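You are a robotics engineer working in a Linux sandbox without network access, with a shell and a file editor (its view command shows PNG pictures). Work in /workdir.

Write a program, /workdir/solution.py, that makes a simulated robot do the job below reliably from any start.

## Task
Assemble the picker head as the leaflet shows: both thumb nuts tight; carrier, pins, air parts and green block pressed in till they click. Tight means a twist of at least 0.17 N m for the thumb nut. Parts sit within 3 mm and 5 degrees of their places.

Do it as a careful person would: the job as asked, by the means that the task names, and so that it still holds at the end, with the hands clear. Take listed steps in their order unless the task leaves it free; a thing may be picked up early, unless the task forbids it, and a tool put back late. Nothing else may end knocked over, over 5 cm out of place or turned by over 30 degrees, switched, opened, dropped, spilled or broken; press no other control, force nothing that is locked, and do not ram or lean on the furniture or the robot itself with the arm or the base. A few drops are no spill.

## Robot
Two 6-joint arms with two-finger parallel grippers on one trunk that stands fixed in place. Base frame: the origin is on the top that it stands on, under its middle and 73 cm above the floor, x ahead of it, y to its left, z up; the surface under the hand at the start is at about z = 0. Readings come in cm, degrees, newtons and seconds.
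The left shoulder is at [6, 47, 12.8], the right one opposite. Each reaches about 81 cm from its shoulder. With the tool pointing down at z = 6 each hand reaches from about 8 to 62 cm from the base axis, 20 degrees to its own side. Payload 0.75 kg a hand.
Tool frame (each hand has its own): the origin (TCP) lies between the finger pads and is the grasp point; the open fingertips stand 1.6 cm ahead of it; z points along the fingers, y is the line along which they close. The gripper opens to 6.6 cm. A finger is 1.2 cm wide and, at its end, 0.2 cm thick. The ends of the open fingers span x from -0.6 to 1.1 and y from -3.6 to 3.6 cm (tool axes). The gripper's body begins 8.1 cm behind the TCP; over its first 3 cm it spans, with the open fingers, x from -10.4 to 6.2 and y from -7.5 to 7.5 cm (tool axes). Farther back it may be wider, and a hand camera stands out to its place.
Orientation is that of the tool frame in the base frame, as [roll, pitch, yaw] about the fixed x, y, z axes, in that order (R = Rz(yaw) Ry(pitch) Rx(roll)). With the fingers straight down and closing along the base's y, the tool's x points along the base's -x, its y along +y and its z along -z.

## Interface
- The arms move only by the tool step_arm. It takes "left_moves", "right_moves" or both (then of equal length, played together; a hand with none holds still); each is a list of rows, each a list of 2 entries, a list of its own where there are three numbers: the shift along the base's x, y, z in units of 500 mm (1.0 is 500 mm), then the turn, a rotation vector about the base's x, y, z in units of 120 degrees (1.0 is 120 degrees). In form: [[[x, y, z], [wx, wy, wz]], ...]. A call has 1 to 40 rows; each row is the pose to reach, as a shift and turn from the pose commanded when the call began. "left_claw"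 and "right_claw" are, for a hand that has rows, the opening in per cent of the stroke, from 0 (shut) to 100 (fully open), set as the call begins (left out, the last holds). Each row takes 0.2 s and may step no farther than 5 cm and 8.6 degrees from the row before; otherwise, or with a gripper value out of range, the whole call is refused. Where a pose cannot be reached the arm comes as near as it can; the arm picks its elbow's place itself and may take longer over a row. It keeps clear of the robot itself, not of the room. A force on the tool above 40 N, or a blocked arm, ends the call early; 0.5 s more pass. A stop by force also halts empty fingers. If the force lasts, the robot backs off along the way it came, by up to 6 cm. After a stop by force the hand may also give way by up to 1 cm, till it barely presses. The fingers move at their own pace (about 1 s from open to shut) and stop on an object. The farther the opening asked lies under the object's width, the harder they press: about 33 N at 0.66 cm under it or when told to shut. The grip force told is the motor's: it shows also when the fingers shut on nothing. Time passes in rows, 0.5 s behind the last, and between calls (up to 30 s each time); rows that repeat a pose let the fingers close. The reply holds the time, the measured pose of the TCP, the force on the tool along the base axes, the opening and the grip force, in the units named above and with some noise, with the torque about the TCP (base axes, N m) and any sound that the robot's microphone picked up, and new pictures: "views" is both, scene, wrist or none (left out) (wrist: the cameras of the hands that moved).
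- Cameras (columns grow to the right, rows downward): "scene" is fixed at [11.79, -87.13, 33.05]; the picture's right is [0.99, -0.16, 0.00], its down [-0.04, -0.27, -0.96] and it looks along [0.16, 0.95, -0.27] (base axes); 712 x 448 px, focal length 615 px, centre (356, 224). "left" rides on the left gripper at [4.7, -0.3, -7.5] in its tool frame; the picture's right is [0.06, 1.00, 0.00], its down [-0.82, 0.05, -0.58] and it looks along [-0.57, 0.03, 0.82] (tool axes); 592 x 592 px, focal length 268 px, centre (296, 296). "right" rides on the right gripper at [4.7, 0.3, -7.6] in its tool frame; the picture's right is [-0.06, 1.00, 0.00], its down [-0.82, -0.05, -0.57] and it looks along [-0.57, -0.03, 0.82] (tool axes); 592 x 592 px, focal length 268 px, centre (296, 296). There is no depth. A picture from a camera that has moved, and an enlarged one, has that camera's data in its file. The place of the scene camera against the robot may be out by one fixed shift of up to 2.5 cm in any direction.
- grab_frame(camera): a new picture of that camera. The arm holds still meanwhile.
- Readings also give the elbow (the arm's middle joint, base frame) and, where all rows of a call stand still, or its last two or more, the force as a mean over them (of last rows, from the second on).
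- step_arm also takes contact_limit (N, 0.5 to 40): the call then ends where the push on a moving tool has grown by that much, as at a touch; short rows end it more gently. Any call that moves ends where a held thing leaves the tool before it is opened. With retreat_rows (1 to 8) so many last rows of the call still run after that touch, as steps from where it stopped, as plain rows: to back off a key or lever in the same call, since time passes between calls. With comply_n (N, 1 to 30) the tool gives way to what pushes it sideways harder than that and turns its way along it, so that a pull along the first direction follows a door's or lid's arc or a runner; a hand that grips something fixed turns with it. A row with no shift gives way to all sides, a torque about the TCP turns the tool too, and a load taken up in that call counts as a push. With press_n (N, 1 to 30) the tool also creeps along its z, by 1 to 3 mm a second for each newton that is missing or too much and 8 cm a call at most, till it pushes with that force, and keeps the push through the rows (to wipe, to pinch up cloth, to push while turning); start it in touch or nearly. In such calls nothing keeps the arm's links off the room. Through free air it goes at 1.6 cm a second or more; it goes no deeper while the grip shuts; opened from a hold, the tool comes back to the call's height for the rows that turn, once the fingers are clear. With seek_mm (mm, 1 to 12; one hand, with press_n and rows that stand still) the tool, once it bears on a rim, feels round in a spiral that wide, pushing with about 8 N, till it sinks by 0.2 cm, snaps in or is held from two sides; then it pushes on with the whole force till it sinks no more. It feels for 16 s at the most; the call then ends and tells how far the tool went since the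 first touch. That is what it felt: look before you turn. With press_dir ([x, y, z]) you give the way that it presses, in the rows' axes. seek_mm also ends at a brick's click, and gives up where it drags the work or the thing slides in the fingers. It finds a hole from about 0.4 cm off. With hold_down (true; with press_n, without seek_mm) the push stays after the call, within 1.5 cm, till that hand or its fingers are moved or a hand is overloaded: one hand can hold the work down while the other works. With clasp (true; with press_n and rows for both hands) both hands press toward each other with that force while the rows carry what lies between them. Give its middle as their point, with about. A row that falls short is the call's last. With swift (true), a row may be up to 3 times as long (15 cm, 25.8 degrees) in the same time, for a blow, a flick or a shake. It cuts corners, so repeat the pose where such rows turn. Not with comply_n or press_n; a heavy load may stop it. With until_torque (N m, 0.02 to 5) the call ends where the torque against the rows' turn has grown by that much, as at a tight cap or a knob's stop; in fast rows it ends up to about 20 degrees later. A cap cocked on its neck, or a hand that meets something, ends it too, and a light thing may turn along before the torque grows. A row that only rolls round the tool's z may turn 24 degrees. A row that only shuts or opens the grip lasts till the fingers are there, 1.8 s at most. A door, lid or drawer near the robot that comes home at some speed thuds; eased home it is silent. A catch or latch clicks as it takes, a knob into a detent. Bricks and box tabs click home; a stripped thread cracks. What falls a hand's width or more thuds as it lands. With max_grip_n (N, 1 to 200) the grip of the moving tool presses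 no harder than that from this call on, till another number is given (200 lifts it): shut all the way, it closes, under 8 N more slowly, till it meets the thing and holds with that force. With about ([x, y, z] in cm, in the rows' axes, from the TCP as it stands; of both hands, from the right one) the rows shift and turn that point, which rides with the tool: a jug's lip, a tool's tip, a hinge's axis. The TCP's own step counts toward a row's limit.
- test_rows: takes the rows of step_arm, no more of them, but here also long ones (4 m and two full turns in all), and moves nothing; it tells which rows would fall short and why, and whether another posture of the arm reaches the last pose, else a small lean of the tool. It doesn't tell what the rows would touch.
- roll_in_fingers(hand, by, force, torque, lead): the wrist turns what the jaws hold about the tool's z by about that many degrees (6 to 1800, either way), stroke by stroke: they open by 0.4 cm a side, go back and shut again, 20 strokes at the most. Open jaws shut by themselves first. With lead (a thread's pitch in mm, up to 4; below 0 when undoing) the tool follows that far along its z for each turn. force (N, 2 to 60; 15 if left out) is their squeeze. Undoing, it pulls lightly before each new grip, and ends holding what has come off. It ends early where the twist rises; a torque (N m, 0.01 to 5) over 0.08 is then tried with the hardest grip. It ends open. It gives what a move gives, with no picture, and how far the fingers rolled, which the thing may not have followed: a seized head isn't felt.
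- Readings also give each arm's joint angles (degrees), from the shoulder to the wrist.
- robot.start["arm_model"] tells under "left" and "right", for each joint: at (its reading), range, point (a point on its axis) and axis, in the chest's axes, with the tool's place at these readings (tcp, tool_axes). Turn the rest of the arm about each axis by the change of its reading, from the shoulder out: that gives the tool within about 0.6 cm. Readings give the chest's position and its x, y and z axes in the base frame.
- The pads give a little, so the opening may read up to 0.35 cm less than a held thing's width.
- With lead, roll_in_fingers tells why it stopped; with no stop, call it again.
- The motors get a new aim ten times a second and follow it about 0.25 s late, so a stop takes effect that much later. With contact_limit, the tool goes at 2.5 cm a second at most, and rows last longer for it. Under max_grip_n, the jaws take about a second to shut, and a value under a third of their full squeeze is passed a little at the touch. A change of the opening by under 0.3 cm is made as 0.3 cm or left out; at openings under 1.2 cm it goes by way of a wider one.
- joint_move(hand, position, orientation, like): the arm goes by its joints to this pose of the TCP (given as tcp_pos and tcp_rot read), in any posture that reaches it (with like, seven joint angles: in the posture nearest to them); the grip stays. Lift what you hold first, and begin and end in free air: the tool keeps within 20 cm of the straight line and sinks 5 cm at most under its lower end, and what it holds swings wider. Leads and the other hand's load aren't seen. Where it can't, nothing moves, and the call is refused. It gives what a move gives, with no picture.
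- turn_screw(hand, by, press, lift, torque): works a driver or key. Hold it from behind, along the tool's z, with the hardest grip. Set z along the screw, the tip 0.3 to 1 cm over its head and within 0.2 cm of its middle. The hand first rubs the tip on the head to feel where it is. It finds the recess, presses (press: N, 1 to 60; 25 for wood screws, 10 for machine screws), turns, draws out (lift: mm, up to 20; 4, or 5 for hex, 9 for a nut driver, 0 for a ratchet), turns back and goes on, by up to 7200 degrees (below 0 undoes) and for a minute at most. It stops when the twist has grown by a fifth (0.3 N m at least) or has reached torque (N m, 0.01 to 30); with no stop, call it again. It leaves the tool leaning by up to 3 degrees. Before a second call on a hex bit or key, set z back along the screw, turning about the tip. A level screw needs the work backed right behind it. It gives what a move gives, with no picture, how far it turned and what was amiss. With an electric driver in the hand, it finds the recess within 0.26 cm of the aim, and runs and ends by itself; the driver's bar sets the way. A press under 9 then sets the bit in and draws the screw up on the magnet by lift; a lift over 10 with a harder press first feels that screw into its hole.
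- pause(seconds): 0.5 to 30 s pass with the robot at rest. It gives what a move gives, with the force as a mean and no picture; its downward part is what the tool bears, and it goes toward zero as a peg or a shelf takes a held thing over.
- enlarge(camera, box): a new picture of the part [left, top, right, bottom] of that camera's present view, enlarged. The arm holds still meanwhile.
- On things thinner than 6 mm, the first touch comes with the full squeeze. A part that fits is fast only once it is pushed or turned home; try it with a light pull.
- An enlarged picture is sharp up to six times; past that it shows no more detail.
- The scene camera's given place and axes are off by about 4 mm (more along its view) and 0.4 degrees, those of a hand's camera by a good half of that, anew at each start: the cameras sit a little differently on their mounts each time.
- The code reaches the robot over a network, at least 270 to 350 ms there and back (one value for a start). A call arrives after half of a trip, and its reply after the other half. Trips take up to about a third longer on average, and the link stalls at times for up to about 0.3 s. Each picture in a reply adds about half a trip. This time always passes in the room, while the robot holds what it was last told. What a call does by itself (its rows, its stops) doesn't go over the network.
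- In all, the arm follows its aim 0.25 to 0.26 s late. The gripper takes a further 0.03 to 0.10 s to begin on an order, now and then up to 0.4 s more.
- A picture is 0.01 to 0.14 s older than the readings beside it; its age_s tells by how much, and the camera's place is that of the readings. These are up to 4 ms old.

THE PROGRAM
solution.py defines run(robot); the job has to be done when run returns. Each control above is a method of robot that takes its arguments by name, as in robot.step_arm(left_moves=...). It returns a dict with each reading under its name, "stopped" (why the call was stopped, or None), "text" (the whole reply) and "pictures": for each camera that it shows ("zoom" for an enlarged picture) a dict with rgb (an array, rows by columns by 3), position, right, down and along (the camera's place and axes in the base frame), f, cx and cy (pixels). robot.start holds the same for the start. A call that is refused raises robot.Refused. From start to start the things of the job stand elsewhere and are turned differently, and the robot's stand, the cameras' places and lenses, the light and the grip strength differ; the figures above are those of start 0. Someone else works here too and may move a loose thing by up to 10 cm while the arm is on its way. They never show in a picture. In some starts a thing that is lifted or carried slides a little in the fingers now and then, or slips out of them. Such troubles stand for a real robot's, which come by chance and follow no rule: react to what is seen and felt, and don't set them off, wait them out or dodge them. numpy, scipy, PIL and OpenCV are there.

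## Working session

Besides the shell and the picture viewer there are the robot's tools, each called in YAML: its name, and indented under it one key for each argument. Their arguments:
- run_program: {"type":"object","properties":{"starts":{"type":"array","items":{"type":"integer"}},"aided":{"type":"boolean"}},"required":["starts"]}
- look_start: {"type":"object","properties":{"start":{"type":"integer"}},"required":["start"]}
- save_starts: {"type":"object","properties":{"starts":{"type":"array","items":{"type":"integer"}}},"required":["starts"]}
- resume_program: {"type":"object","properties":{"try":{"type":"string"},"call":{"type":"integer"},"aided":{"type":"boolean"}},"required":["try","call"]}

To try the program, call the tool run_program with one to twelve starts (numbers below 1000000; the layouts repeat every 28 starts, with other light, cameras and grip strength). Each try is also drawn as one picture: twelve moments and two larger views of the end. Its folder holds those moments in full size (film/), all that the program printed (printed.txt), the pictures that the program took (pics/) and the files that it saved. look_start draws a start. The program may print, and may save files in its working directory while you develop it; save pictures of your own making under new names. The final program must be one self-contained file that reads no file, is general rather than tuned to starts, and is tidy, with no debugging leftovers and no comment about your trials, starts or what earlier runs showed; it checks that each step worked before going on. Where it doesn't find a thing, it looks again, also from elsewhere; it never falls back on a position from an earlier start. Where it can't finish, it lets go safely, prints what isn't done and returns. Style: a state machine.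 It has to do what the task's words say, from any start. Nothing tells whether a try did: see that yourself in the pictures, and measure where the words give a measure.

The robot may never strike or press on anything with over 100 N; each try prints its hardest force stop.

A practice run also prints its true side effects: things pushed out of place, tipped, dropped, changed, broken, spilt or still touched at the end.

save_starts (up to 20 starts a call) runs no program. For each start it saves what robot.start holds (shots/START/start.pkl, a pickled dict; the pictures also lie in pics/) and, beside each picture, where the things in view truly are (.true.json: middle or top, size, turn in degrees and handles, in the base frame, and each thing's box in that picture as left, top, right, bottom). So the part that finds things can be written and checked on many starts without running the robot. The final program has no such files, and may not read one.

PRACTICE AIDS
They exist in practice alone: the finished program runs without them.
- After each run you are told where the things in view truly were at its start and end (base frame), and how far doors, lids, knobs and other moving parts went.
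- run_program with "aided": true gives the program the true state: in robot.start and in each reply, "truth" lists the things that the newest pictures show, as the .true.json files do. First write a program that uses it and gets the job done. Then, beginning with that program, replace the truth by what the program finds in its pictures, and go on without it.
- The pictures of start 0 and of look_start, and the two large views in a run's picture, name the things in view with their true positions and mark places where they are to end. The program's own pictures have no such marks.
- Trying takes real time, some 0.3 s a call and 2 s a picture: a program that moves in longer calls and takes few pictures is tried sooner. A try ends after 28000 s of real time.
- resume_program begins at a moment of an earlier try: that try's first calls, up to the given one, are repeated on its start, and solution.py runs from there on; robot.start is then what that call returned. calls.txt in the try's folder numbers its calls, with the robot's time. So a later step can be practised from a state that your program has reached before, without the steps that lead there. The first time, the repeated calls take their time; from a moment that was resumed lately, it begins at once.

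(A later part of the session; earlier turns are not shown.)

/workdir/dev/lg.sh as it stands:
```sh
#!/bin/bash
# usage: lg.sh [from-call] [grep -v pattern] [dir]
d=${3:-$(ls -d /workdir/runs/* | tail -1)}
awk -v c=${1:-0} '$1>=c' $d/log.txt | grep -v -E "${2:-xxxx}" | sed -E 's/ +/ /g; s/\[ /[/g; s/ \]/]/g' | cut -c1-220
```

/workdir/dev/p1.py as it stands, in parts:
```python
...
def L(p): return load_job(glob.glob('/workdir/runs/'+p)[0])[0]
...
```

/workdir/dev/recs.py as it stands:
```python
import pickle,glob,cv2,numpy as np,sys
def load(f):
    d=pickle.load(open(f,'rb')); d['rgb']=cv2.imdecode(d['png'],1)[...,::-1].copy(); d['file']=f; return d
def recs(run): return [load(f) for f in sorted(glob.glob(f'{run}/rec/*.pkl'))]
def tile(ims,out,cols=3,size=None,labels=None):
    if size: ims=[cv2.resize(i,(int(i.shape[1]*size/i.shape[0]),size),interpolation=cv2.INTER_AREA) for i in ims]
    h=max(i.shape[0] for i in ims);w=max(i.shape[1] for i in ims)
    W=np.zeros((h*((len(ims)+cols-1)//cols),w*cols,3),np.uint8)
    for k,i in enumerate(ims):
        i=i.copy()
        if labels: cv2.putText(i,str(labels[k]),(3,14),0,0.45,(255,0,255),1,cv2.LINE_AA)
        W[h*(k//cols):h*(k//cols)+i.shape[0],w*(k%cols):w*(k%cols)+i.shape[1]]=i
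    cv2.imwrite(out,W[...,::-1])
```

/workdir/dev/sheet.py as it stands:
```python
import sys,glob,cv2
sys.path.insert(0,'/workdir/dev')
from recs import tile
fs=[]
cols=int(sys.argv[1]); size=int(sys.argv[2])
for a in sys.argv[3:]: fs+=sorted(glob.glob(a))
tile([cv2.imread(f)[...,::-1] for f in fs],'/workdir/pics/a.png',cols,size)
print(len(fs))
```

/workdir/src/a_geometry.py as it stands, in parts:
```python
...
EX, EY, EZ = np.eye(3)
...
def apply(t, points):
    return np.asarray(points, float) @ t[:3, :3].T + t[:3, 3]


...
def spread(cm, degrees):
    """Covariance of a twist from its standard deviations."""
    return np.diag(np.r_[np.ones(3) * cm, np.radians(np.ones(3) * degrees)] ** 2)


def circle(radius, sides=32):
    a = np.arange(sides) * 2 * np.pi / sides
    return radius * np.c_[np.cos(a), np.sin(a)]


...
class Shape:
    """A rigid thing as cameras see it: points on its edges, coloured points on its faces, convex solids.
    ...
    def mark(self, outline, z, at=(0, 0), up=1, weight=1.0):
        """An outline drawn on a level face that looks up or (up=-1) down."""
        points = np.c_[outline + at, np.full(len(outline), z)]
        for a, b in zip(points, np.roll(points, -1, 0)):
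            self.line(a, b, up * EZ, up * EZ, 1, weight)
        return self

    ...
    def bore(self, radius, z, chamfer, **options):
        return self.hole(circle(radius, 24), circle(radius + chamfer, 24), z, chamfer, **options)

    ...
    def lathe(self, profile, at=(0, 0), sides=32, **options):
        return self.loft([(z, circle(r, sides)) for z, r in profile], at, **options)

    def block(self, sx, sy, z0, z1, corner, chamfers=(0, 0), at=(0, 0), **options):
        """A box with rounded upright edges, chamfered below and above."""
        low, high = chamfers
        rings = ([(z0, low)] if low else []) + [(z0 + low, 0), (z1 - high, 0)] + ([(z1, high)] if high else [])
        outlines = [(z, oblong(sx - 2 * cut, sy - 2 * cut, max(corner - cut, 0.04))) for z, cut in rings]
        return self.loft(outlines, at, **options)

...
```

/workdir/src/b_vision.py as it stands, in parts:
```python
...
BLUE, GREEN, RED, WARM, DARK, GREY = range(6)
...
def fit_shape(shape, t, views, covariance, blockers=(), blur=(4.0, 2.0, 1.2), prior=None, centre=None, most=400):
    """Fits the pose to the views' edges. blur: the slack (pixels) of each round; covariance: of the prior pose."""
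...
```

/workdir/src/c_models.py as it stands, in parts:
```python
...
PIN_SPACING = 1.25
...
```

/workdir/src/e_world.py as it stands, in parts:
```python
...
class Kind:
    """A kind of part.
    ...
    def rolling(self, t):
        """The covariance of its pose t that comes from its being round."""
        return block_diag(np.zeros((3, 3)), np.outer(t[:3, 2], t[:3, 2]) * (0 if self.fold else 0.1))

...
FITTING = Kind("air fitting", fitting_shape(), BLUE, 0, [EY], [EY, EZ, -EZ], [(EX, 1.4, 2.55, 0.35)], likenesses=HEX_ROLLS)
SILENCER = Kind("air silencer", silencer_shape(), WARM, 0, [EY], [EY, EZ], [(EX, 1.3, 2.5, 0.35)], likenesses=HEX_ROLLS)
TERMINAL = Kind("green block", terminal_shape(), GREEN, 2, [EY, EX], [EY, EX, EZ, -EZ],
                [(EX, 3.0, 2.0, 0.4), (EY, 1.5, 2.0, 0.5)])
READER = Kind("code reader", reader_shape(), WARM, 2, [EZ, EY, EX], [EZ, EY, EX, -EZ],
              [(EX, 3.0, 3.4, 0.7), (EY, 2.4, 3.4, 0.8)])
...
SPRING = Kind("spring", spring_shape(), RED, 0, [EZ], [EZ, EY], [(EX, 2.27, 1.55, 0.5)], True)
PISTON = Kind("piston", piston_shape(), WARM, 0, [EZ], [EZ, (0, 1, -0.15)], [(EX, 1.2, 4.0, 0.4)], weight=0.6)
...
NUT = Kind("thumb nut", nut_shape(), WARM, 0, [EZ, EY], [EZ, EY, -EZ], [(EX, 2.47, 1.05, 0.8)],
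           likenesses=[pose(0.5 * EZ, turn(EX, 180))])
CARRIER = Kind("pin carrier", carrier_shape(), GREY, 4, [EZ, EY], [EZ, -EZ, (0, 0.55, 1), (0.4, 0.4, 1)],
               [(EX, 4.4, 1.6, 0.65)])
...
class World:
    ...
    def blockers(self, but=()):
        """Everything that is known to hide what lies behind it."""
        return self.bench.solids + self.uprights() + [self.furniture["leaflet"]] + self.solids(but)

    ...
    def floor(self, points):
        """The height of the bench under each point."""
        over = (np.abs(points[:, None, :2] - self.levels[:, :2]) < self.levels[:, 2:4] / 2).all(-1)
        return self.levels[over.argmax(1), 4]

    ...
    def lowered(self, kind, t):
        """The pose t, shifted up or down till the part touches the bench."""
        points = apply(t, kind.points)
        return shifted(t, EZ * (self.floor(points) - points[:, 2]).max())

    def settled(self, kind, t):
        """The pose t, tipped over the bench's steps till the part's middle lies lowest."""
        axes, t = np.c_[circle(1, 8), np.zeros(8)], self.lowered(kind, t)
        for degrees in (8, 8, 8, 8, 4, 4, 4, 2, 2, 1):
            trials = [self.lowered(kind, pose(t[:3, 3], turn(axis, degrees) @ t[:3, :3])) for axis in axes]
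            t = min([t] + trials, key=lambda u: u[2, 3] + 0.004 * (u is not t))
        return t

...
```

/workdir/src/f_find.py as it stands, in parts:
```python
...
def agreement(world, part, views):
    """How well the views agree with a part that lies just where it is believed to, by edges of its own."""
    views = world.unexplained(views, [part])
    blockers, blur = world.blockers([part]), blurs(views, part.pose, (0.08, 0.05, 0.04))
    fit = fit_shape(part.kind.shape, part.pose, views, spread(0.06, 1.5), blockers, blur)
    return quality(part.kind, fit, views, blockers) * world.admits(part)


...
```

View /workdir/pics/a.png

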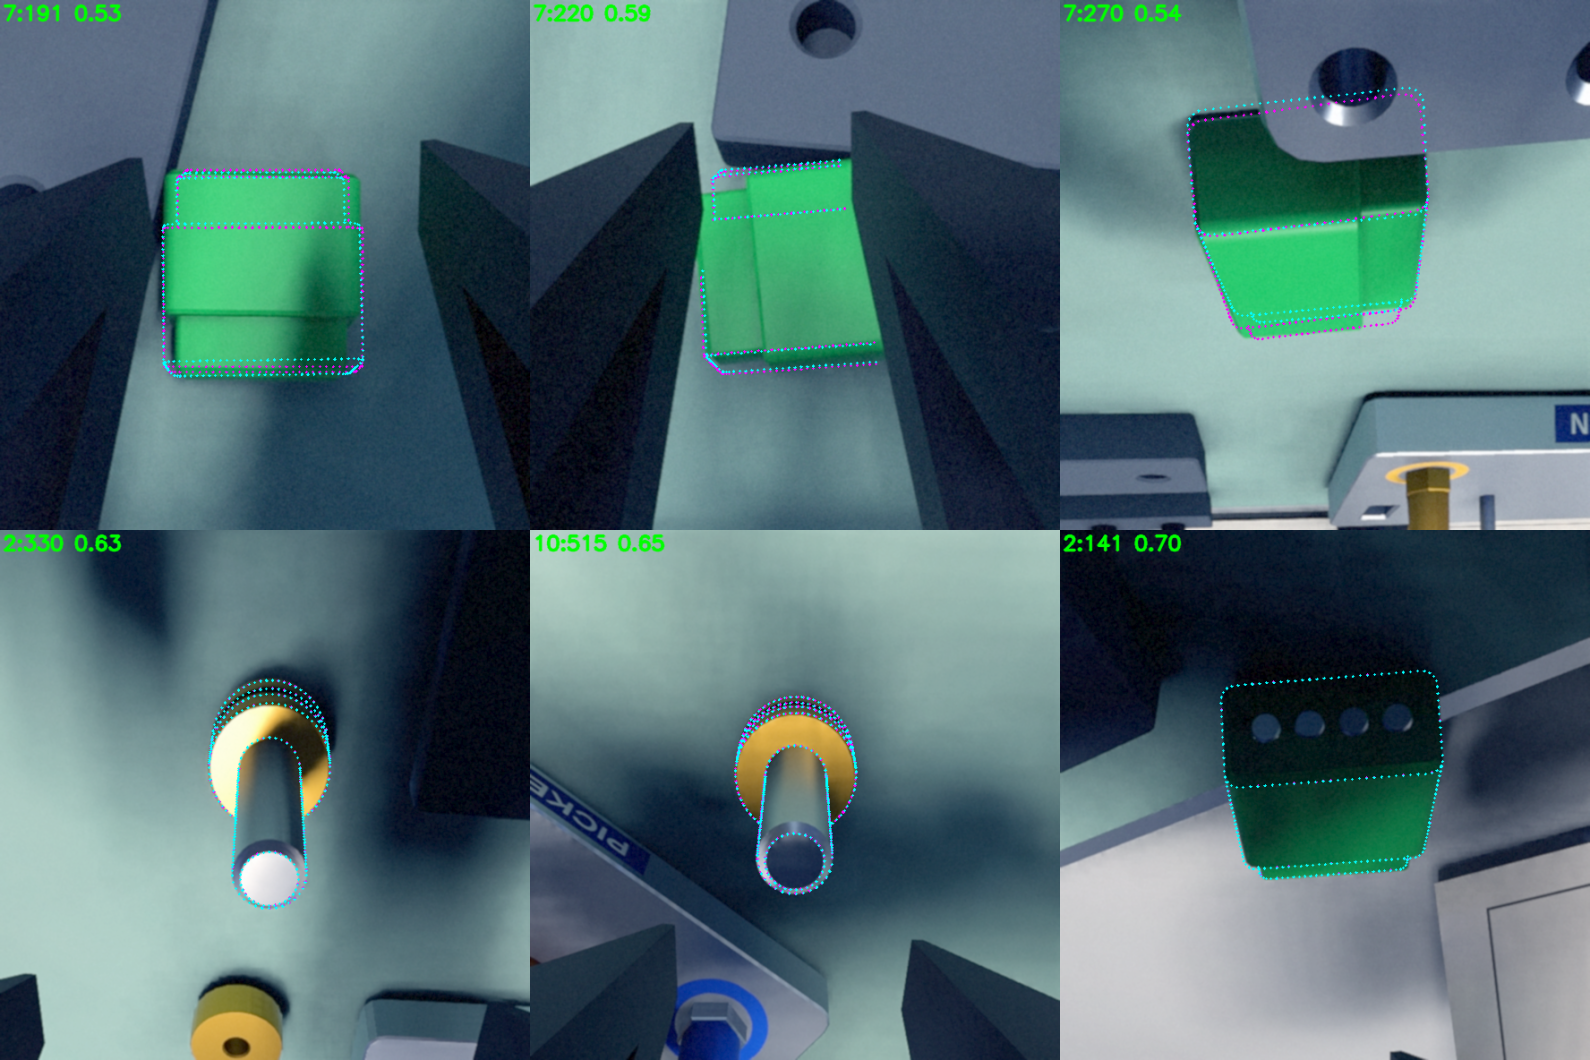

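```bash
cd /workdir; dev/lg.sh 169 'slide|localise|APPROACH|PLAN|STEADY|push (8|12|20|24)' runs/044_start4 | awk '$1<=222' | sed -E 's/cpu.*//' | cut -c1-170; echo;  dev/lg.sh 195 'slide|localise|APPROACH|PLAN|STEADY|push (8|12|20|24)' runs/044_start10 | awk '$1<=300' | sed -E 's/cpu.*//' | cut -c1-170; python dev/sheet.py 4 400 'runs/044_start4/dbg/01[789]*held*' 'runs/044_start10/dbg/02[01]*held*'
```

```text
 169 384s recognise green block 0.91 [-12.87 -27. 1.57] z[-0.64 0.77 -0.05] x[-0.77 -0.64 0.01] TRUE-est [-0. 0.1 0.] tilt 90 yaw -47.0 
 169 384s agree green block 0.92
 169 384s leg green block right cost 2.8 final 1 pick [-13.85 -25.81 2.18] z[0.44 -0.54 -0.72] x[0.46 -0.55 0.69] open 4.5 place [2.6 -8.89 4.74] z[0. 0.75 -0.66] x[0. -0
 169 384s GRASP green block 
 170 388s grip 4.50 -> 4.49 0.0
 175 398s grip 0.00 -> 2.88 33.2
 176 401s CARRY green block 
 179 407s held 0.59 change [0.05 -0.01 -0.03 0.36 -2.79 0.2] 
 179 407s miss [-0.09 -0.1 3.32 2.78 -0.09 -0.31] TRUE-est [-0.01 0.1 -0.05] tilt 3 yaw -91.0
 179 407s ALIGN green block 
 183 412s held 0.60 change [0.02 0. -0.03 0.14 -0.08 0.06] 
 183 412s miss [0.1 0.03 1.93 0.45 -0.3 -0.39] TRUE-est [-0. 0.17 -0.05] tilt 0 yaw -91.0
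 183 412s INSERT green block 
 187 422s PRESS green block 
 188 424s push 4 miss [0.15 0.05 0.84 0.55 0.04 -0.36] F [-3. -4. 11.] TRUE-est [0.05 0.15 -0.07] tilt 0 yaw -90.0
 191 428s push 16 miss [0.14 0.03 0.82 1.04 -0.13 -0.42] F [3. -0. 24.] TRUE-est [-0.04 0.07 -0.04] tilt 0 yaw -90.0
 196 433s held 0.53 change [0.05 0.02 -0.18 0.14 4.9 0.3] 
 196 433s miss [0.09 -0.17 0.93 -4.08 -0.47 -0.43] TRUE-est [0.01 0.27 -0.15] tilt 0 yaw -90.0
 196 433s FAILED 1 Trouble('it does not click') -> recover
 196 433s RECOVER green block 
 200 438s held 0.59 change [-0.06 -0.02 0.18 -0.08 -3.92 -0.21] 
 200 438s miss [0.12 0.02 2.39 -0.28 -0.55 -0.28] TRUE-est [0.08 0.08 -0.02] tilt 0 yaw -90.0
 200 438s leg green block right cost 4.2 final 1 pick [2.71 -8.88 7.09] z[0. 0.72 -0.69] x[0.01 -0.69 -0.72] open 6.6 place [2.6 -8.91 4.69] z[-0.01 0.73 -0.69] x[0.01 -0
 200 438s CARRY green block 
 203 442s held 0.61 change [-0. -0. 0. -0.18 -0.16 -0.1] 
 203 442s miss [-0.14 -0.1 3.13 -0.28 0.5 0.13] TRUE-est [0.04 0.1 -0.05] tilt 1 yaw -90.0
 203 442s ALIGN green block 
 206 446s held 0.57 change [0.01 -0. -0.01 0.25 0.1 0.2] 
 206 446s miss [-0.07 0.08 1.69 -0.06 0.34 -0.59] TRUE-est [-0.03 0.12 -0.01] tilt 0 yaw -90.0
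 206 446s INSERT green block 
 209 454s PRESS green block 
 210 455s push 4 miss [0.17 0. 0.9 0.48 -0.18 -0.03] F [-2. -5. 12.] TRUE-est [0.03 0.1 -0.12] tilt 0 yaw -90.0
 213 460s push 16 miss [0.05 0. 0.79 0.74 -0.68 0.35] F [-4. -4. 23.] TRUE-est [0.05 0.1 -0.11] tilt 1 yaw -89.0
 214 462s ! step_arm None | heard: snap
 215 463s RELEASE green block 
 217 466s grip 3.68 -> 3.67 0.0
 218 469s VERIFY green block 
 220 469s seated 0.84 miss [-0.04 0.01 0.01 0.5 0.14 0.07] TRUE-est [0. 0. -0.] tilt 0 yaw -90.0 
 220 469s CHOOSE green block 05:01
 220 469s leg code reader right cost 5.4 final 0 pick [13.66 -27.23 2.38] z[0.05 0. -1.] x[0.96 -0.27 0.05] open 3.9 place [-10.08 -23.54 3.13] z[0. 0. -1.] x[-0.17 0.98 

 195 480s recognise green block 0.92 [-12.98 -26.91 1.57] z[-0.65 0.76 -0.05] x[-0.76 -0.65 0.01] TRUE-est [-0. 0.1 0.] tilt 90 yaw -47.0 
 195 480s agree green block 0.93
 195 480s leg green block right cost 2.8 final 1 pick [-13.97 -25.72 2.18] z[0.44 -0.54 -0.72] x[0.47 -0.54 0.7] open 4.5 place [2.6 -8.89 4.74] z[0. 0.75 -0.66] x[0. -0.
 195 480s GRASP green block 
 196 484s grip 4.50 -> 4.48 0.2
 200 492s grip 0.00 -> 2.88 33.4
 201 495s CARRY green block 
 204 501s held 0.69 change [0.02 -0.01 -0.06 0.35 -2.8 0.19] 
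 204 501s miss [0.25 -0.12 4.01 2.72 -0.27 -0.21] TRUE-est [0.05 0.12 -0.03] tilt 3 yaw -90.0
 204 501s ALIGN green block 
 207 505s held 0.60 change [0.05 0.01 -0.14 -0.08 4.28 -0.06] 
 207 505s miss [-0.2 -0.06 1.57 -4.24 0.12 0.29] TRUE-est [-0. 0.26 -0.1] tilt 0 yaw -90.0
 211 511s held 0.57 change [-0.02 0. 0.03 -0.02 -0.25 -0.2] 
 211 511s miss [0.14 0.13 1.68 0.54 -0.48 -0.03] TRUE-est [-0.04 0.17 -0.11] tilt 5 yaw -90.0
 211 511s INSERT green block 
 214 518s PRESS green block 
 215 520s push 4 miss [-0. 0.19 1. 1.07 0.06 0.29] F [3. -0. 10.] TRUE-est [0. 0.11 -0.13] tilt 5 yaw -90.0
 218 525s push 16 miss [-0.01 0.18 0.98 1.68 -0.13 0.5] F [-0. -2. 21.] TRUE-est [0.01 0.12 -0.11] tilt 6 yaw -90.0
 221 530s push 28 miss [0.01 0.14 0.95 2.28 -0.17 0.46] F [0. -1. 33.] TRUE-est [-0.01 0.16 -0.07] tilt 7 yaw -90.0
 224 532s held 0.48 change [-0.02 -0. -0. 0.13 -0.7 0.] 
 224 532s miss [0.01 0.17 1.01 3.05 -0.21 0.34] TRUE-est [-0.01 0.13 -0.13] tilt 7 yaw -90.0
 224 532s FAILED 1 Trouble('it does not click') -> recover
 224 532s RECOVER green block 
 228 538s held 0.60 change [0.02 0.02 -0.04 0.26 -0.07 0.28] 
 228 538s miss [-0.14 -0.03 2.14 3.12 -0.07 -0.04] TRUE-est [0.04 0.23 -0.06] tilt 7 yaw -90.0
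 228 538s leg green block right cost 4.5 final 1 pick [2.49 -8.91 6.74] z[-0.01 0.79 -0.61] x[0. -0.61 -0.79] open 6.6 place [2.64 -8.8 4.64] z[-0.01 0.76 -0.65] x[0. -0.
 228 538s CARRY green block 
 231 542s held 0.65 change [-0.04 -0.03 0.14 -0.21 -3.73 -0.11] 
 231 542s miss [-0.02 -0.05 3.01 3.58 0.61 -0.04] TRUE-est [0.02 0.05 -0.04] tilt 4 yaw -90.0
 231 542s ALIGN green block 
 234 546s held 0.60 change [0.03 0.01 -0.12 -0.47 3.94 -0.31] 
 234 546s miss [-0.21 -0.09 1.61 -4.24 0.49 0.58] TRUE-est [0.01 0.19 -0.04] tilt 1 yaw -90.0
 237 549s held 0.57 change [-0.01 -0. 0.02 -0.21 0.04 -0.17] 
 237 549s miss [0. 0.07 1.68 -0.03 -0.09 0.3] TRUE-est [-0. 0.23 -0.11] tilt 4 yaw -90.0
 237 549s INSERT green block 
 242 561s PRESS green block 
 243 562s push 4 miss [0.01 0.19 0.97 0.96 0.03 0.02] F [3. -0. 10.] TRUE-est [-0.01 0.21 -0.1] tilt 5 yaw -91.0
 246 568s push 16 miss [0.02 0.18 0.96 1.57 0.05 -0.04] F [6. 2. 22.] TRUE-est [-0.02 0.22 -0.08] tilt 6 yaw -91.0
 249 573s push 28 miss [0.07 0.14 0.95 2.07 -0. 0.04] F [1. 1. 33.] TRUE-est [0.03 0.16 -0.08] tilt 7 yaw -91.0
 252 575s held 0.49 change [-0.03 0. -0.01 0.11 -0.98 0.26] 
 252 575s miss [0.03 0.17 1.01 3.01 0.09 -0.23] TRUE-est [0.07 0.13 -0.14] tilt 7 yaw -90.0
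 252 575s FAILED 2 Trouble('it does not click') -> recover
 252 575s RECOVER green block 
 256 580s held 0.59 change [0.01 -0. -0.01 -0.18 -0.09 -0.21] 
 256 580s miss [-0.02 0.14 2.34 3.21 0.06 0.3] TRUE-est [0.02 0.16 -0.06] tilt 7 yaw -90.0
 256 580s leg green block right cost 6.9 final 1 pick [2.58 -8.75 6.94] z[0. 0.79 -0.62] x[-0. -0.62 -0.79] open 6.6 place [2.6 -8.82 4.63] z[0.01 0.75 -0.66] x[-0.01 -0.
 256 580s CARRY green block 
 259 585s held 0.61 change [-0.01 0. 0.02 0.15 0.09 0.09] 
 259 585s miss [-0.02 -0.05 3.5 -0.25 0.29 -0.24] TRUE-est [0.02 0.15 -0.03] tilt 4 yaw -91.0
 259 585s ALIGN green block 
 262 589s held 0.59 change [0.01 -0. -0.01 -0.1 0.12 0.01] 
 262 589s miss [-0.01 0.02 1.89 0.03 -0.07 0.16] TRUE-est [0.01 0.18 -0.12] tilt 4 yaw -90.0
 262 589s INSERT green block 
 265 597s PRESS green block 
 266 598s push 4 miss [0.02 -0.25 0.73 0.22 0.1 -0.11] F [6. 3. 9.] TRUE-est [-0.02 0.15 -0.06] tilt 3 yaw -91.0
 268 602s ! step_arm None | heard: snap
 269 603s RELEASE green block 
 271 606s grip 3.68 -> 3.68 0.0
 272 609s VERIFY green block 
 274 609s seated 0.82 miss [-0.03 -0.07 0.03 -3.13 0.06 -0.23] TRUE-est [0. 0. 0.1] tilt 3 yaw -90.0 
 274 609s CHOOSE green block 04:51
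 274 609s leg code reader right cost 21.6 final 0 pick [2.18 -35.57 2.33] z[-0.02 -0.31 -0.95] x[-0.2 -0.93 0.31] open 3.9 place [-9.95 -23.73 3.02] z[0.04 0.25 -0.97] x[
 277 617s recognise code reader 0.88 [2.32 -35.38 1.56] z[-0.19 -0.98 0.04] x[-0.01 0.04 1.] TRUE-est [-0. -0. -0.1] tilt 90 yaw 169.0 
 277 617s agree code reader 0.90
 277 617s FAILED 1 Trouble('no grip takes it to its seat') -> recover
 277 617s RECOVER code reader 
 279 624s grip 4.48 -> 4.48 0.1
 280 628s SEARCH code reader 
 282 631s sightings code reader 0.93[2.3 -35.3 1.6] 0.58[-7.7 -35.5 3.] 0.42[-5.3 -39.4 2.9] 0.37[-5.8 -40.9 3.] 
 285 648s recognise code reader 0.88 [2.28 -35.31 1.59] z[-0.19 -0.98 0.] x[0. 0. 1.] TRUE-est [0. -0.1 -0.1] tilt 90 yaw 169.0 
 285 648s agree code reader 0.85
 285 648s leg code reader right cost 18.8 final 0 pick [2.23 -35.58 2.28] z[-0.05 -0.26 -0.96] x[-0.18 -0.95 0.26] open 3.9 place [-9.95 -23.73 3.02] z[0.04 0.25 -0.97] x
 288 655s recognise code reader 0.86 [2.28 -35.32 1.6] z[-0.19 -0.98 0.01] x[0.01 0. 1.] TRUE-est [0. -0.1 -0.1] tilt 90 yaw 169.0 
 288 655s agree code reader 0.88
 288 655s leg code reader right cost 19.2 final 0 pick [2.24 -35.59 2.29] z[-0.06 -0.26 -0.96] x[-0.18 -0.95 0.26] open 3.9 place [-9.95 -23.73 3.02] z[0.04 0.25 -0.97] x
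 288 655s GRASP code reader 
 289 660s grip 3.90 -> 3.87 0.0
 294 670s grip 0.00 -> 2.30 33.3
 295 673s CARRY code reader 
 296 681s SET_DOWN code reader 
 298 681s held 0.83 change [0. 0. 0.1 -0.12 1.26 -0.34] 
 298 681s miss [-12.54 -32.29 1.11 -61.12 72.23 62.28] TRUE-est [0.04 0.09 -0.01] tilt 90 yaw -10.0
6
```

View /workdir/pics/a.png

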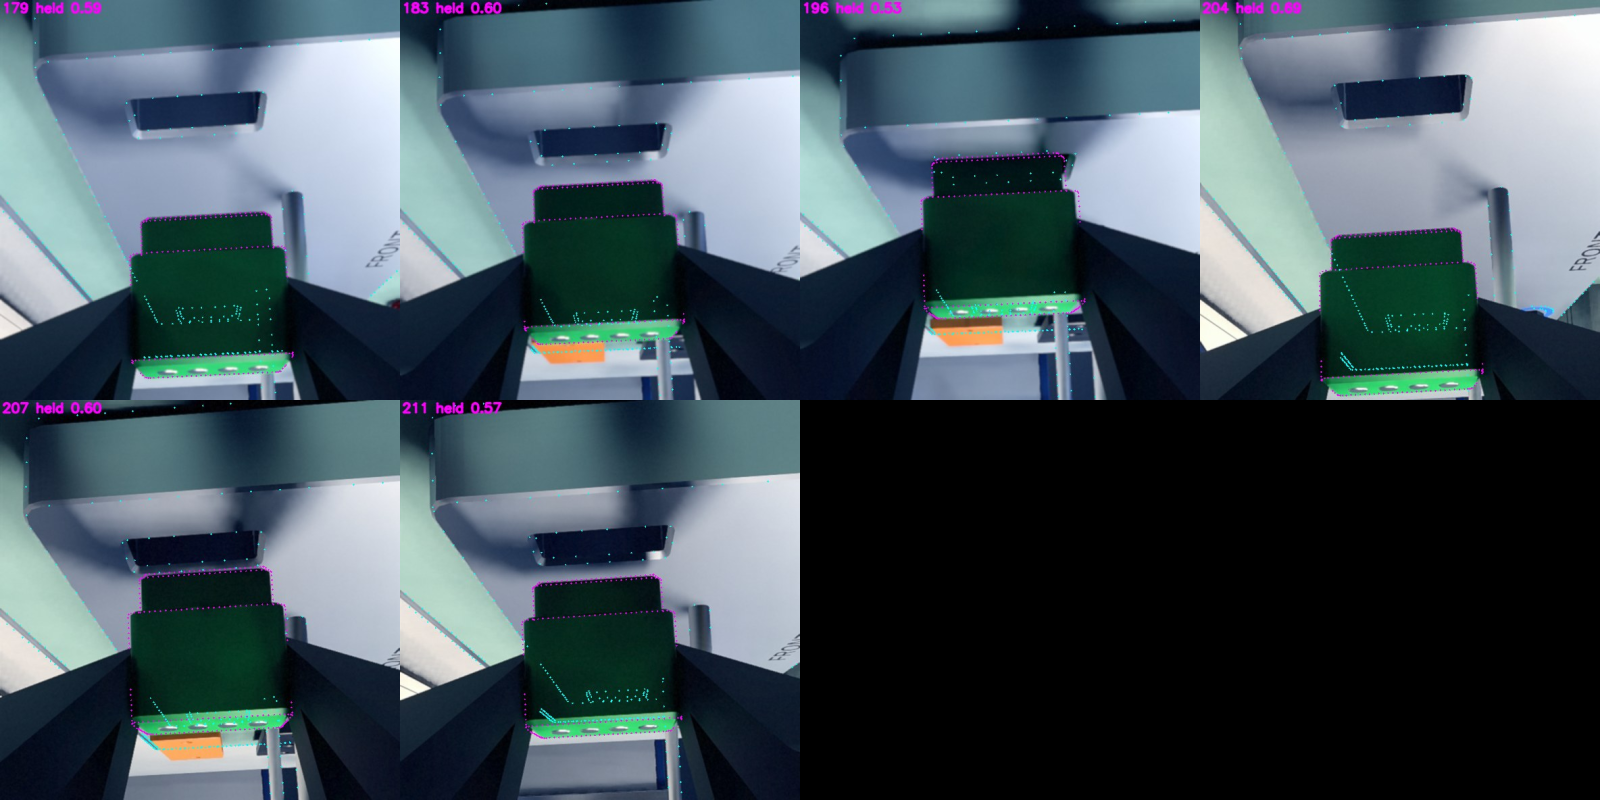

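```bash
cd /workdir; cat > dev/q7.py <<'E'
exec(open('/workdir/dev/p1.py').read())
data=[]
for s,c in ((0,147),(0,164),(2,141),(4,169),(5,151),(5,172),(6,181),(7,308),(8,157),(9,226),(10,195),(3,141)):
    j=L('044_start%d/st/%04d_grasp*'%(s,c)); data.append((j.world,j.part.pose,j.part.views[-1:],j.world.blockers([j.part])))
def kind(p):
    W,T,H,w,t,h,r,ct,cb,rt=p
    s = Shape(0.1).block(w, t, 0, h, rt, (cb, 0), colour=GREEN, creases=[1])
    s.block(W, T, h, H, r, (0, ct), colour=GREEN, creases=[0, 1])
    return Kind('g',s,GREEN,2,[EY],[EY],[])
starts=[w.settled(TERMINAL,t) for w,t,v,b in data]
def score(p):
    k=kind(p); tot=[]
    for (w,_,v,b),t in zip(data,starts):
        t=w.lowered(k,t)
        f=fit_shape(k.shape,t,v,spread((.2,.2,.04),(.3,.3,4)),b,(5,3,2,1.5,1.5),most=600); tot.append(f.score)
    return np.mean(tot)
p=np.array([3,1.5,3.05,2.6,1,.9,.2,.08,.12,.15]); best=score(p); print(best)
for step in (.06,.03,.03,.015):
    for i in range(len(p)):
        for sg in (1,-1):
            while True:
                q=p.copy(); q[i]+=sg*step
                if q[i]<=0.01: break
                s=score(q)
                if s<=best+0.0005: break
                p,best=q,s
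    print(step,'%.3f'%best,p.round(3).tolist(),flush=True)
E
python dev/q7.py; grep -h -A8 '"terminal block"' shots/*/pics/*scene.true.json | grep -A4 size | head -8
```

```text
0.731415813618505
0.06 0.816 [3.0, 1.5, 3.11, 2.6, 1.06, 0.96, 0.2, 0.08, 0.12, 0.09]
0.03 0.825 [3.0, 1.5, 3.11, 2.6, 1.03, 0.96, 0.2, 0.08, 0.12, 0.06]
0.03 0.827 [3.0, 1.5, 3.11, 2.6, 1.0, 0.96, 0.17, 0.08, 0.12, 0.03]
0.015 0.830 [3.0, 1.485, 3.11, 2.6, 1.0, 0.96, 0.155, 0.08, 0.12, 0.03]
{"time_s": 0.0, "things": [{"name": "insulating plate", "centre": [42.8, 20.5, 2.0], "size": [11.6, 5.2, 0.8], "yaw": -90.0, "tilt": 0, "foot_top_z": [1.6, 2.4], "box": [403, 204, 446, 225]}, {"name": "cylinder block", "centre": [26.0, 20.5, 3.1], "size": [11.6, 5.2, 4.6], "yaw": -90.0, "tilt": 0, "foot_top_z": [0.8, 5.4], "box": [316, 192, 353, 234]}, {"name": "return spring", "centre": [19.1, 12.5, 1.4], "size": [2.3, 2.3, 2.2], "yaw": 94.0, "tilt": 18, "foot_top_z": [-0.1, 2.9], "box": [292, 228, 308, 245]}, {"name": "brass piston", "centre": [13.1, 16.5, 2.7], "size": [2.4, 2.4, 5.4], "yaw": 37.0, "tilt": 0, "foot_top_z": [0.0, 5.4], "box": [256, 208, 270, 241]}, {"name": "end plate", "centre": [34.4, 20.5, 2.0], "size": [11.6, 5.2, 0.8], "yaw": -90.0, "tilt": 0, "foot_top_z": [1.6, 2.4], "box": [360, 206, 400, 228]}, {"name": "code reader", "centre": [50.4, -23.1, 1.2], "size": [2.4, 3.0, 5.2], "yaw": -169.0, "tilt": 90, "foot_top_z": [0.0, 2.4], "box": [556, 295, 607, 326]}, {"name": "thumb nut", "centre": [15.9, 0.5, 0.8], "size": [2.5, 2.5, 1.6], "yaw": 173.0, "tilt": 0, "foot_top_z": [0.0, 1.6], "box": [276, 257, 293, 271]}, {"name": "thumb nut", "centre": [43.2, -14.2, 1.6], "size": [2.5, 2.5, 1.6], "yaw": -136.0, "tilt": 0, "foot_top_z": [0.8, 2.4], "box": [488, 275, 507, 292]}, {"name": "pin carrier",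 "centre": [19.4, -23.5, 1.5], "size": [4.4, 4.4, 2.3], "yaw": -24.0, "tilt": 24, "foot_top_z": [-0.7, 3.7], "box": [304, 306, 350, 345]}, {"name": "gripper pin", "centre": [43.5, -18.0, 3.6], "size": [1.1, 1.1, 4.5], "yaw": -90.0, "tilt": 0, "foot_top_z": [1.3, 5.8], "box": [507, 264, 517, 292]}, {"name": "gripper pin", "centre": [43.5, -21.0, 3.6], "size": [1.1, 1.1, 4.5], "yaw": -90.0, "tilt": 0, "foot_top_z": [1.3, 5.8], "box": [517, 272, 527, 301]}, {"name": "gripper pin", "centre": [43.5, -24.0, 3.6], "size": [1.1, 1.1, 4.5], "yaw": -90.0, "tilt": 0, "foot_top_z": [1.3, 5.8], "box": [528, 281, 538, 311]}, {"name": "gripper pin", "centre": [43.5, -27.0, 3.6], "size": [1.1, 1.1, 4.5], "yaw": -90.0, "tilt": 0, "foot_top_z": [1.3, 5.8], "box": [539, 291, 550, 322]}, {"name": "air fitting", "centre": [30.7, -28.9, 1.5], "size": [1.6, 1.4, 3.5], "yaw": -115.0, "tilt": 90, "foot_top_z": [0.8, 2.2], "box": [423, 334, 457, 351]}, {"name": "air silencer", "centre": [26.3, -34.6, 0.7], "size": [1.6, 1.4, 3.6], "yaw": -118.0, "tilt": 92, "foot_top_z": [-0.1, 1.5], "box": [396, 370, 433, 389]}, {"name": "terminal block", "centre": [31.8, -22.2, 1.6], "size": [1.5, 3.0, 3.1], "yaw": 1.0, "tilt": 90, "foot_top_z": [0.8, 2.3], "box": [416, 305, 448, 327]}]}
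--
{"time_s": 0.0, "things": [{"name": "insulating plate", "centre": [37.8, 30.5, 2.0], "size": [11.6, 5.2, 0.8], "yaw": -90.0, "tilt": 0, "foot_top_z": [1.6, 2.4], "box": [222, 124, 293, 164]}, {"name": "cylinder block", "centre": [21.0, 30.5, 3.1], "size": [11.6, 5.2, 4.6], "yaw": -90.0, "tilt": 0, "foot_top_z": [0.8, 5.4], "box": [184, 200, 265, 254]}, {"name": "return spring", "centre": [7.3, 3.4, 1.1], "size": [2.3, 2.3, 2.2], "yaw": 7.0, "tilt": 0, "foot_top_z": [0.0, 2.2], "box": [357, 342, 372, 359]}, {"name": "brass piston", "centre": [18.1, 7.3, 3.5], "size": [2.4, 2.4, 5.4], "yaw": 90.0, "tilt": 0, "foot_top_z": [0.8, 6.2], "box": [350, 267, 365, 287]}, {"name": "end plate", "centre": [29.4, 30.5, 2.0], "size": [11.6, 5.2, 0.8], "yaw": -90.0, "tilt": 0, "foot_top_z": [1.6, 2.4], "box": [206, 164, 279, 207]}, {"name": "code reader", "centre": [47.2, -19.6, 1.2], "size": [2.4, 3.0, 5.2], "yaw": 3.0, "tilt": 90, "foot_top_z": [0.0, 2.4], "box": [533, 156, 557, 178]}, {"name": "thumb nut", "centre": [13.1, 20.8, 0.8], "size": [2.5, 2.5, 1.6], "yaw": 100.0, "tilt": 0, "foot_top_z": [0.0, 1.6], "box": [261, 281, 277, 298]}, {"name": "thumb nut", "centre": [16.5, -13.6, 1.6], "size": [2.5, 2.5, 1.6], "yaw": -24.0, "tilt": 0, "foot_top_z": [0.8, 2.4], "box": [475, 310, 492, 327]}, {"name": "pin carrier", "centre": [25.4, -13.8, 2.0], "size": [4.4, 4.4, 2.3], "yaw": -65.0, "tilt": 0, "foot_top_z": [0.8, 3.1], "box": [479, 250, 512, 282]}, {"name": "gripper pin", "centre": [38.5, -8.0, 3.6], "size": [1.1, 1.1, 4.5], "yaw": -90.0, "tilt": 0, "foot_top_z": [1.3, 5.8], "box": [471, 178, 479, 190]}, {"name": "gripper pin", "centre": [38.5, -11.0, 3.6], "size": [1.1, 1.1, 4.5], "yaw": -90.0, "tilt": 0, "foot_top_z": [1.3, 5.8], "box": [488, 182, 496, 194]}, {"name": "gripper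 pin", "centre": [38.5, -14.0, 3.6], "size": [1.1, 1.1, 4.5], "yaw": -90.0, "tilt": 0, "foot_top_z": [1.3, 5.8], "box": [505, 186, 514, 198]}, {"name": "gripper pin", "centre": [38.5, -17.0, 3.6], "size": [1.1, 1.1, 4.5], "yaw": -90.0, "tilt": 0, "foot_top_z": [1.3, 5.8], "box": [523, 190, 532, 202]}, {"name": "air fitting", "centre": [22.1, -20.9, 1.5], "size": [1.6, 1.4, 3.5], "yaw": 137.0, "tilt": 90, "foot_top_z": [0.8, 2.2], "box": [524, 286, 543, 307]}, {"name": "air silencer", "centre": [18.4, -21.6, 1.5], "size": [1.6, 1.4, 3.6], "yaw": -160.0, "tilt": 92, "foot_top_z": [0.6, 2.4], "box": [523, 314, 547, 325]}, {"name": "terminal block", "centre": [14.3, -2.6, 1.1], "size": [1.5, 3.0, 3.1], "yaw": 180.0, "tilt": 76, "foot_top_z": [-0.3, 2.5], "box": [400, 303, 426, 329]}]}
--
{"time_s": 0.0, "things": [{"name": "insulating plate", "centre": [47.8, 30.5, 2.0], "size": [11.6, 5.2, 0.8], "yaw": -90.0, "tilt": 0, "foot_top_z": [1.6, 2.4], "box": [174, 145, 244, 183]}, {"name": "cylinder block", "centre": [32.8, 23.4, 3.1], "size": [11.6, 5.2, 4.6], "yaw": 90.0, "tilt": 0, "foot_top_z": [0.8, 5.4], "box": [259, 232, 295, 263]}, {"name": "return spring", "centre": [17.7, 22.1, 1.1], "size": [2.3, 2.3, 2.2], "yaw": -88.0, "tilt": 0, "foot_top_z": [0.0, 2.2], "box": [269, 330, 285, 344]}, {"name": "brass piston", "centre": [33.3, 14.7, 3.5], "size": [2.4, 2.4, 5.4], "yaw": -70.0, "tilt": 0, "foot_top_z": [0.8, 6.2], "box": [304, 229, 319, 245]}, {"name": "end plate", "centre": [39.4, 30.5, 2.0], "size": [11.6, 5.2, 0.8], "yaw": -90.0, "tilt": 0, "foot_top_z": [1.6, 2.4], "box": [177, 196, 215, 232]}, {"name": "code reader", "centre": [44.8, -26.4, 1.5], "size": [2.4, 3.0, 5.2], "yaw": 169.0, "tilt": 90, "foot_top_z": [0.0, 3.0]}, {"name": "thumb nut", "centre": [17.8, 7.4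, 0.8], "size": [2.5, 2.5, 1.6], "yaw": -52.0, "tilt": 0, "foot_top_z": [0.0, 1.6], "box": [359, 317, 374, 333]}, {"name": "thumb nut", "centre": [36.7, -9.2, 1.6], "size": [2.5, 2.5, 1.6], "yaw": 105.0, "tilt": 0, "foot_top_z": [0.8, 2.4], "box": [443, 192, 458, 208]}, {"name": "pin carrier", "centre": [29.4, -4.0, 2.0], "size": [4.4, 4.4, 2.3], "yaw": 31.0, "tilt": 0, "foot_top_z": [0.8, 3.1], "box": [409, 228, 444, 263]}, {"name": "gripper pin", "centre": [48.5, -8.0, 3.6], "size": [1.1, 1.1, 4.5], "yaw": -90.0, "tilt": 0, "foot_top_z": [1.3, 5.8], "box": [430, 126, 438, 136]}, {"name": "gripper pin", "centre": [48.5, -11.0, 3.6], "size": [1.1, 1.1, 4.5], "yaw": -90.0, "tilt": 0, "foot_top_z": [1.3, 5.8], "box": [447, 124, 455, 134]}, {"name": "gripper pin", "centre": [48.5, -14.0, 3.6], "size": [1.1, 1.1, 4.5], "yaw": -90.0, "tilt": 0, "foot_top_z": [1.3, 5.8], "box": [465, 122, 473, 132]}, {"name": "gripper pin", "centre": [48.5, -17.0, 3.6], "size": [1.1, 1.1, 4.5], "yaw": -90.0, "tilt": 0, "foot_top_z": [1.3, 5.8], "box": [482, 119, 490, 130]}, {"name": "air fitting", "centre": [42.7, -23.0, 0.7], "size": [1.6, 1.4, 3.5], "yaw": -98.0, "tilt": 90, "foot_top_z": [0.0, 1.4]}, {"name": "air silencer", "centre": [51.4, -21.3, 1.5], "size": [1.6, 1.4, 3.6], "yaw": 91.0, "tilt": 93, "foot_top_z": [0.7, 2.3], "box": [500, 99, 511, 120]}, {"name": "terminal block", "centre": [35.9, -14.8, 1.6], "size": [1.5, 3.0, 3.1], "yaw": 60.0, "tilt": 90, "foot_top_z": [0.8, 2.3], "box": [472, 191, 491, 212]}]}
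--
{"time_s": 0.0, "things": [{"name": "insulating plate", "centre": [47.8, 25.5, 2.0], "size": [11.6, 5.2, 0.8], "yaw": -90.0, "tilt": 0, "foot_top_z": [1.6, 2.4], "box": [199, 180, 259, 226]}, {"name": "cylinder block", "centre": [28.6, 25.9, 3.1], "size": [11.6, 5.2, 4.6], "yaw": 149.0, "tilt": 0, "foot_top_z": [0.8, 5.4], "box": [244, 267, 283, 325]}, {"name": "return spring", "centre": [32.2, 4.2, 1.9], "size": [2.3, 2.3, 2.2], "yaw": 23.0, "tilt": 0, "foot_top_z": [0.8, 3.0], "box": [356, 223, 368, 237]}, {"name": "brass piston", "centre": [26.4, 9.3, 3.5], "size": [2.4, 2.4, 5.4], "yaw": -144.0, "tilt": 0, "foot_top_z": [0.8, 6.2], "box": [344, 261, 356, 274]}, {"name": "end plate", "centre": [39.4, 25.5, 2.0], "size": [11.6, 5.2, 0.8], "yaw": -90.0, "tilt": 0, "foot_top_z": [1.6, 2.4], "box": [214, 228, 244, 262]}, {"name": "code reader", "centre": [35.5, -17.9, 3.4], "size": [2.4, 3.0, 5.2], "yaw": 174.0, "tilt": 0, "foot_top_z": [0.8, 6.0], "box": [445, 157, 468, 180]}, {"name": "thumb nut", "centre": [18.6, 8.6, 0.8], "size": [2.5, 2.5, 1.6], "yaw": 76.0, "tilt": 0, "foot_top_z": [0.0, 1.6], "box": [364, 297, 377, 310]}, {"name": "thumb nut", "centre": [43.8, -23.3, 1.6], "size": [2.5, 2.5, 1.6], "yaw": 75.0, "tilt": 0, "foot_top_z": [0.8, 2.4], "box": [453, 120, 464, 133]}, {"name": "pin carrier", "centre": [32.6, -25.1, 2.0], "size": [4.4, 4.4, 2.3], "yaw": -128.0, "tilt": 0, "foot_top_z": [0.8, 3.1], "box": [481, 156, 507, 182]}, {"name": "gripper pin", "centre": [48.5, -13.0, 3.6], "size": [1.1, 1.1, 4.5], "yaw": -90.0, "tilt": 0, "foot_top_z": [1.3, 5.8], "box": [402, 117, 408, 128]}, {"name": "gripper pin", "centre": [48.5, -16.0, 3.6], "size": [1.1, 1.1, 4.5], "yaw": -90.0, "tilt": 0, "foot_top_z": [1.3, 5.8], "box": [416, 112, 422, 122]}, {"name": "gripper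 pin", "centre": [48.5, -19.0, 3.6], "size": [1.1, 1.1, 4.5], "yaw": -90.0, "tilt": 0, "foot_top_z": [1.3, 5.8], "box": [429, 106, 435, 116]}, {"name": "gripper pin", "centre": [48.5, -22.0, 3.6], "size": [1.1, 1.1, 4.5], "yaw": -90.0, "tilt": 0, "foot_top_z": [1.3, 5.8], "box": [442, 100, 448, 111]}, {"name": "air fitting", "centre": [31.0, -19.5, 1.5], "size": [1.6, 1.4, 3.5], "yaw": -173.0, "tilt": 90, "foot_top_z": [0.8, 2.2], "box": [463, 182, 480, 195]}, {"name": "air silencer", "centre": [45.3, -10.6, 1.5], "size": [1.6, 1.4, 3.6], "yaw": -76.0, "tilt": 92, "foot_top_z": [0.7, 2.3], "box": [394, 137, 408, 152]}, {"name": "terminal block", "centre": [51.4, -28.1, 1.1], "size": [1.5, 3.0, 3.1], "yaw": -133.0, "tilt": 92, "foot_top_z": [-0.1, 2.3], "box": [456, 78, 473, 93]}]}
--
```

```bash
cd /workdir; cat > dev/q8.py <<'E'
exec(open('/workdir/dev/p1.py').read())
def fitting(p):
    a,b,hx,h1,r1,h2,r2,H,c,rm,h0=p
    s=Shape(0.08).lathe([(0,a),(0.13,b),(h0,b)],sides=24,colour=WARM,creases=[0]).lathe([(h0,hx),(h1,hx)],sides=6,colour=GREY)
    s.lathe([(h1,r1),(h2,r1)],colour=BLUE,creases=[]).lathe([(h2,r2),(H-c,r2),(H,r2-c)],colour=BLUE,creases=[0,2])
    return s.mark(circle(rm),H)
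def silencer(p):
    a,b,hx,h1,r1,h2,r2,H,h0=p
    s=Shape(0.08).lathe([(0,a),(0.13,b),(h0,b)],sides=24,colour=WARM,creases=[0]).lathe([(h0,hx),(h1,hx)],sides=6,colour=WARM)
    return s.lathe([(h1,r1),(h2,r1),(H,r2)],colour=WARM,creases=[2])
def piston(p):
    a,c,R,g0,g1,h,r,H,ct,rt=p
    s=Shape(0.1).lathe([(0,a),(c,R),(g0,R),(g1,R),(h,R)],colour=WARM,creases=[0,2,3,4])
    return s.lathe([(h,r),(H-ct,r),(H,rt)],colour=GREY,creases=[0,2])
def carrier(p):
    r,h,W,H,cr,c0,c1,b,cb=p
    s=Shape(0.12).lathe([(0,r),(h,r)]).block(W,W,h,H,cr,(c0,c1),colour=GREY)
    for x in (1,-1):
        for y in (1,-1): s.bore(b,H,cb,at=(x*PIN_SPACING,y*PIN_SPACING),weight=2)
    return s
def reader(p):
    W,T,h,r,cb,H,ct,rl,Hl,rm=p
    s=Shape(0.12).block(W,T,0,h,r,(cb,0),colour=DARK).block(W,T,h,H,r,(0,ct),colour=WARM,creases=[1])
    return s.lathe([(H,rl),(Hl,rl)]).mark(circle(rm),Hl)
def nut(p):
    r,h,R,H,rm=p
    s=Shape(0.1).lathe([(0,r-.05),(.05,r),(h,r)],colour=WARM,creases=[0,1])
    return s.lathe([(h,R),(H,R)],colour=WARM).mark(circle(rm),H)
def spring(p):
    R,H,c=p
    return Shape(0.1).lathe([(0,R-c),(c,R),(H-c,R),(H,R-c)],colour=RED,creases=[])
T={'fitting':(FITTING,fitting,[.27,.395,.79,1.6,.68,3.19,.73,3.5,.04,.35,.92]),'silencer':(SILENCER,silencer,[.27,.395,.79,1.6,.645,3.22,.415,3.6,.92]),
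'piston':(PISTON,piston,[1.03,.16,1.19,.6,.89,1.35,.6,5.4,.13,.47]),'carrier':(CARRIER,carrier,[1.04,.9,4.4,2.3,.6,.06,.06,.333,.1]),
'reader':(READER,reader,[3,2.4,3.1,.2,.16,5.05,.1,.74,5.2,.5]),'nut':(NUT,nut,[.8,.5,1.235,1.6,.35]),'spring':(SPRING,spring,[1.135,2.2,.12])}
for name in sys.argv[1:]:
    K,mk,p=T[name]; data=[]
    for s in (0,2,3,4,5,6,7,8,9,10):
        run='044_start%d'%s; log=open('/workdir/runs/%s/log.txt'%run).read().split('\n')
        for l in log:
            if l.strip().endswith('GRASP '+K.name) and len(data)<14:
                j=L('%s/st/%04d_grasp*'%(run,int(l.split()[0]))); w=j.world; q=j.part
                if np.ptp(w.floor(apply(q.pose,K.points)))<.1 and agreement(w,q,q.views[-1:])>.62: data.append((w,w.settled(K,q.pose),q.views[-1:],w.blockers([q])))
    def score(p):
        k=Kind('g',mk(p),K.hue,K.fold,[EY],[EY],[]); tot=[]
        for w,t,v,b in data:
            t=w.lowered(k,t)
            tot.append(fit_shape(k.shape,t,v,spread((.2,.2,.04),(1,1,4))+k.rolling(t),b,(5,3,2,1.5,1.5),most=500).score)
        return np.mean(tot)
    p=np.array(p); best=score(p); print(name,len(data),'%.3f'%best,p.tolist())
    for step in (.05,.025,.025):
        for i in range(len(p)):
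            for sg in (1,-1):
                while True:
                    q=p.copy(); q[i]+=sg*step
                    if q[i]<=0.01: break
                    s=score(q)
                    if s<=best+0.003: break
                    p,best=q,s
    print(name,'  %.3f'%best,p.round(3).tolist(),flush=True)
E
python dev/q8.py fitting piston reader spring & python dev/q8.py silencer carrier nut; wait
```

```text
fitting 14 0.726 [0.27, 0.395, 0.79, 1.6, 0.68, 3.19, 0.73, 3.5, 0.04, 0.35, 0.92]
fitting   0.741 [0.27, 0.395, 0.79, 1.625, 0.68, 3.19, 0.73, 3.475, 0.015, 0.35, 0.92]
silencer 14 0.696 [0.27, 0.395, 0.79, 1.6, 0.645, 3.22, 0.415, 3.6, 0.92]
silencer   0.740 [0.27, 0.395, 0.79, 1.525, 0.645, 3.22, 0.415, 3.575, 0.92]
carrier 2 0.795 [1.04, 0.9, 4.4, 2.3, 0.6, 0.06, 0.06, 0.333, 0.1]
carrier   0.795 [1.04, 0.9, 4.4, 2.3, 0.6, 0.06, 0.06, 0.333, 0.1]
piston 10 0.697 [1.03, 0.16, 1.19, 0.6, 0.89, 1.35, 0.6, 5.4, 0.13, 0.47]
piston   0.704 [1.03, 0.16, 1.165, 0.6, 0.89, 1.35, 0.6, 5.4, 0.13, 0.47]
nut 14 0.704 [0.8, 0.5, 1.235, 1.6, 0.35]
nut   0.770 [0.8, 0.5, 1.235, 1.6, 0.4]
reader 14 0.756 [3.0, 2.4, 3.1, 0.2, 0.16, 5.05, 0.1, 0.74, 5.2, 0.5]
reader   0.812 [3.0, 2.4, 3.05, 0.2, 0.16, 5.05, 0.1, 0.74, 5.2, 0.5]
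spring 12 0.660 [1.135, 2.2, 0.12]
spring   0.663 [1.135, 2.2, 0.095]
```

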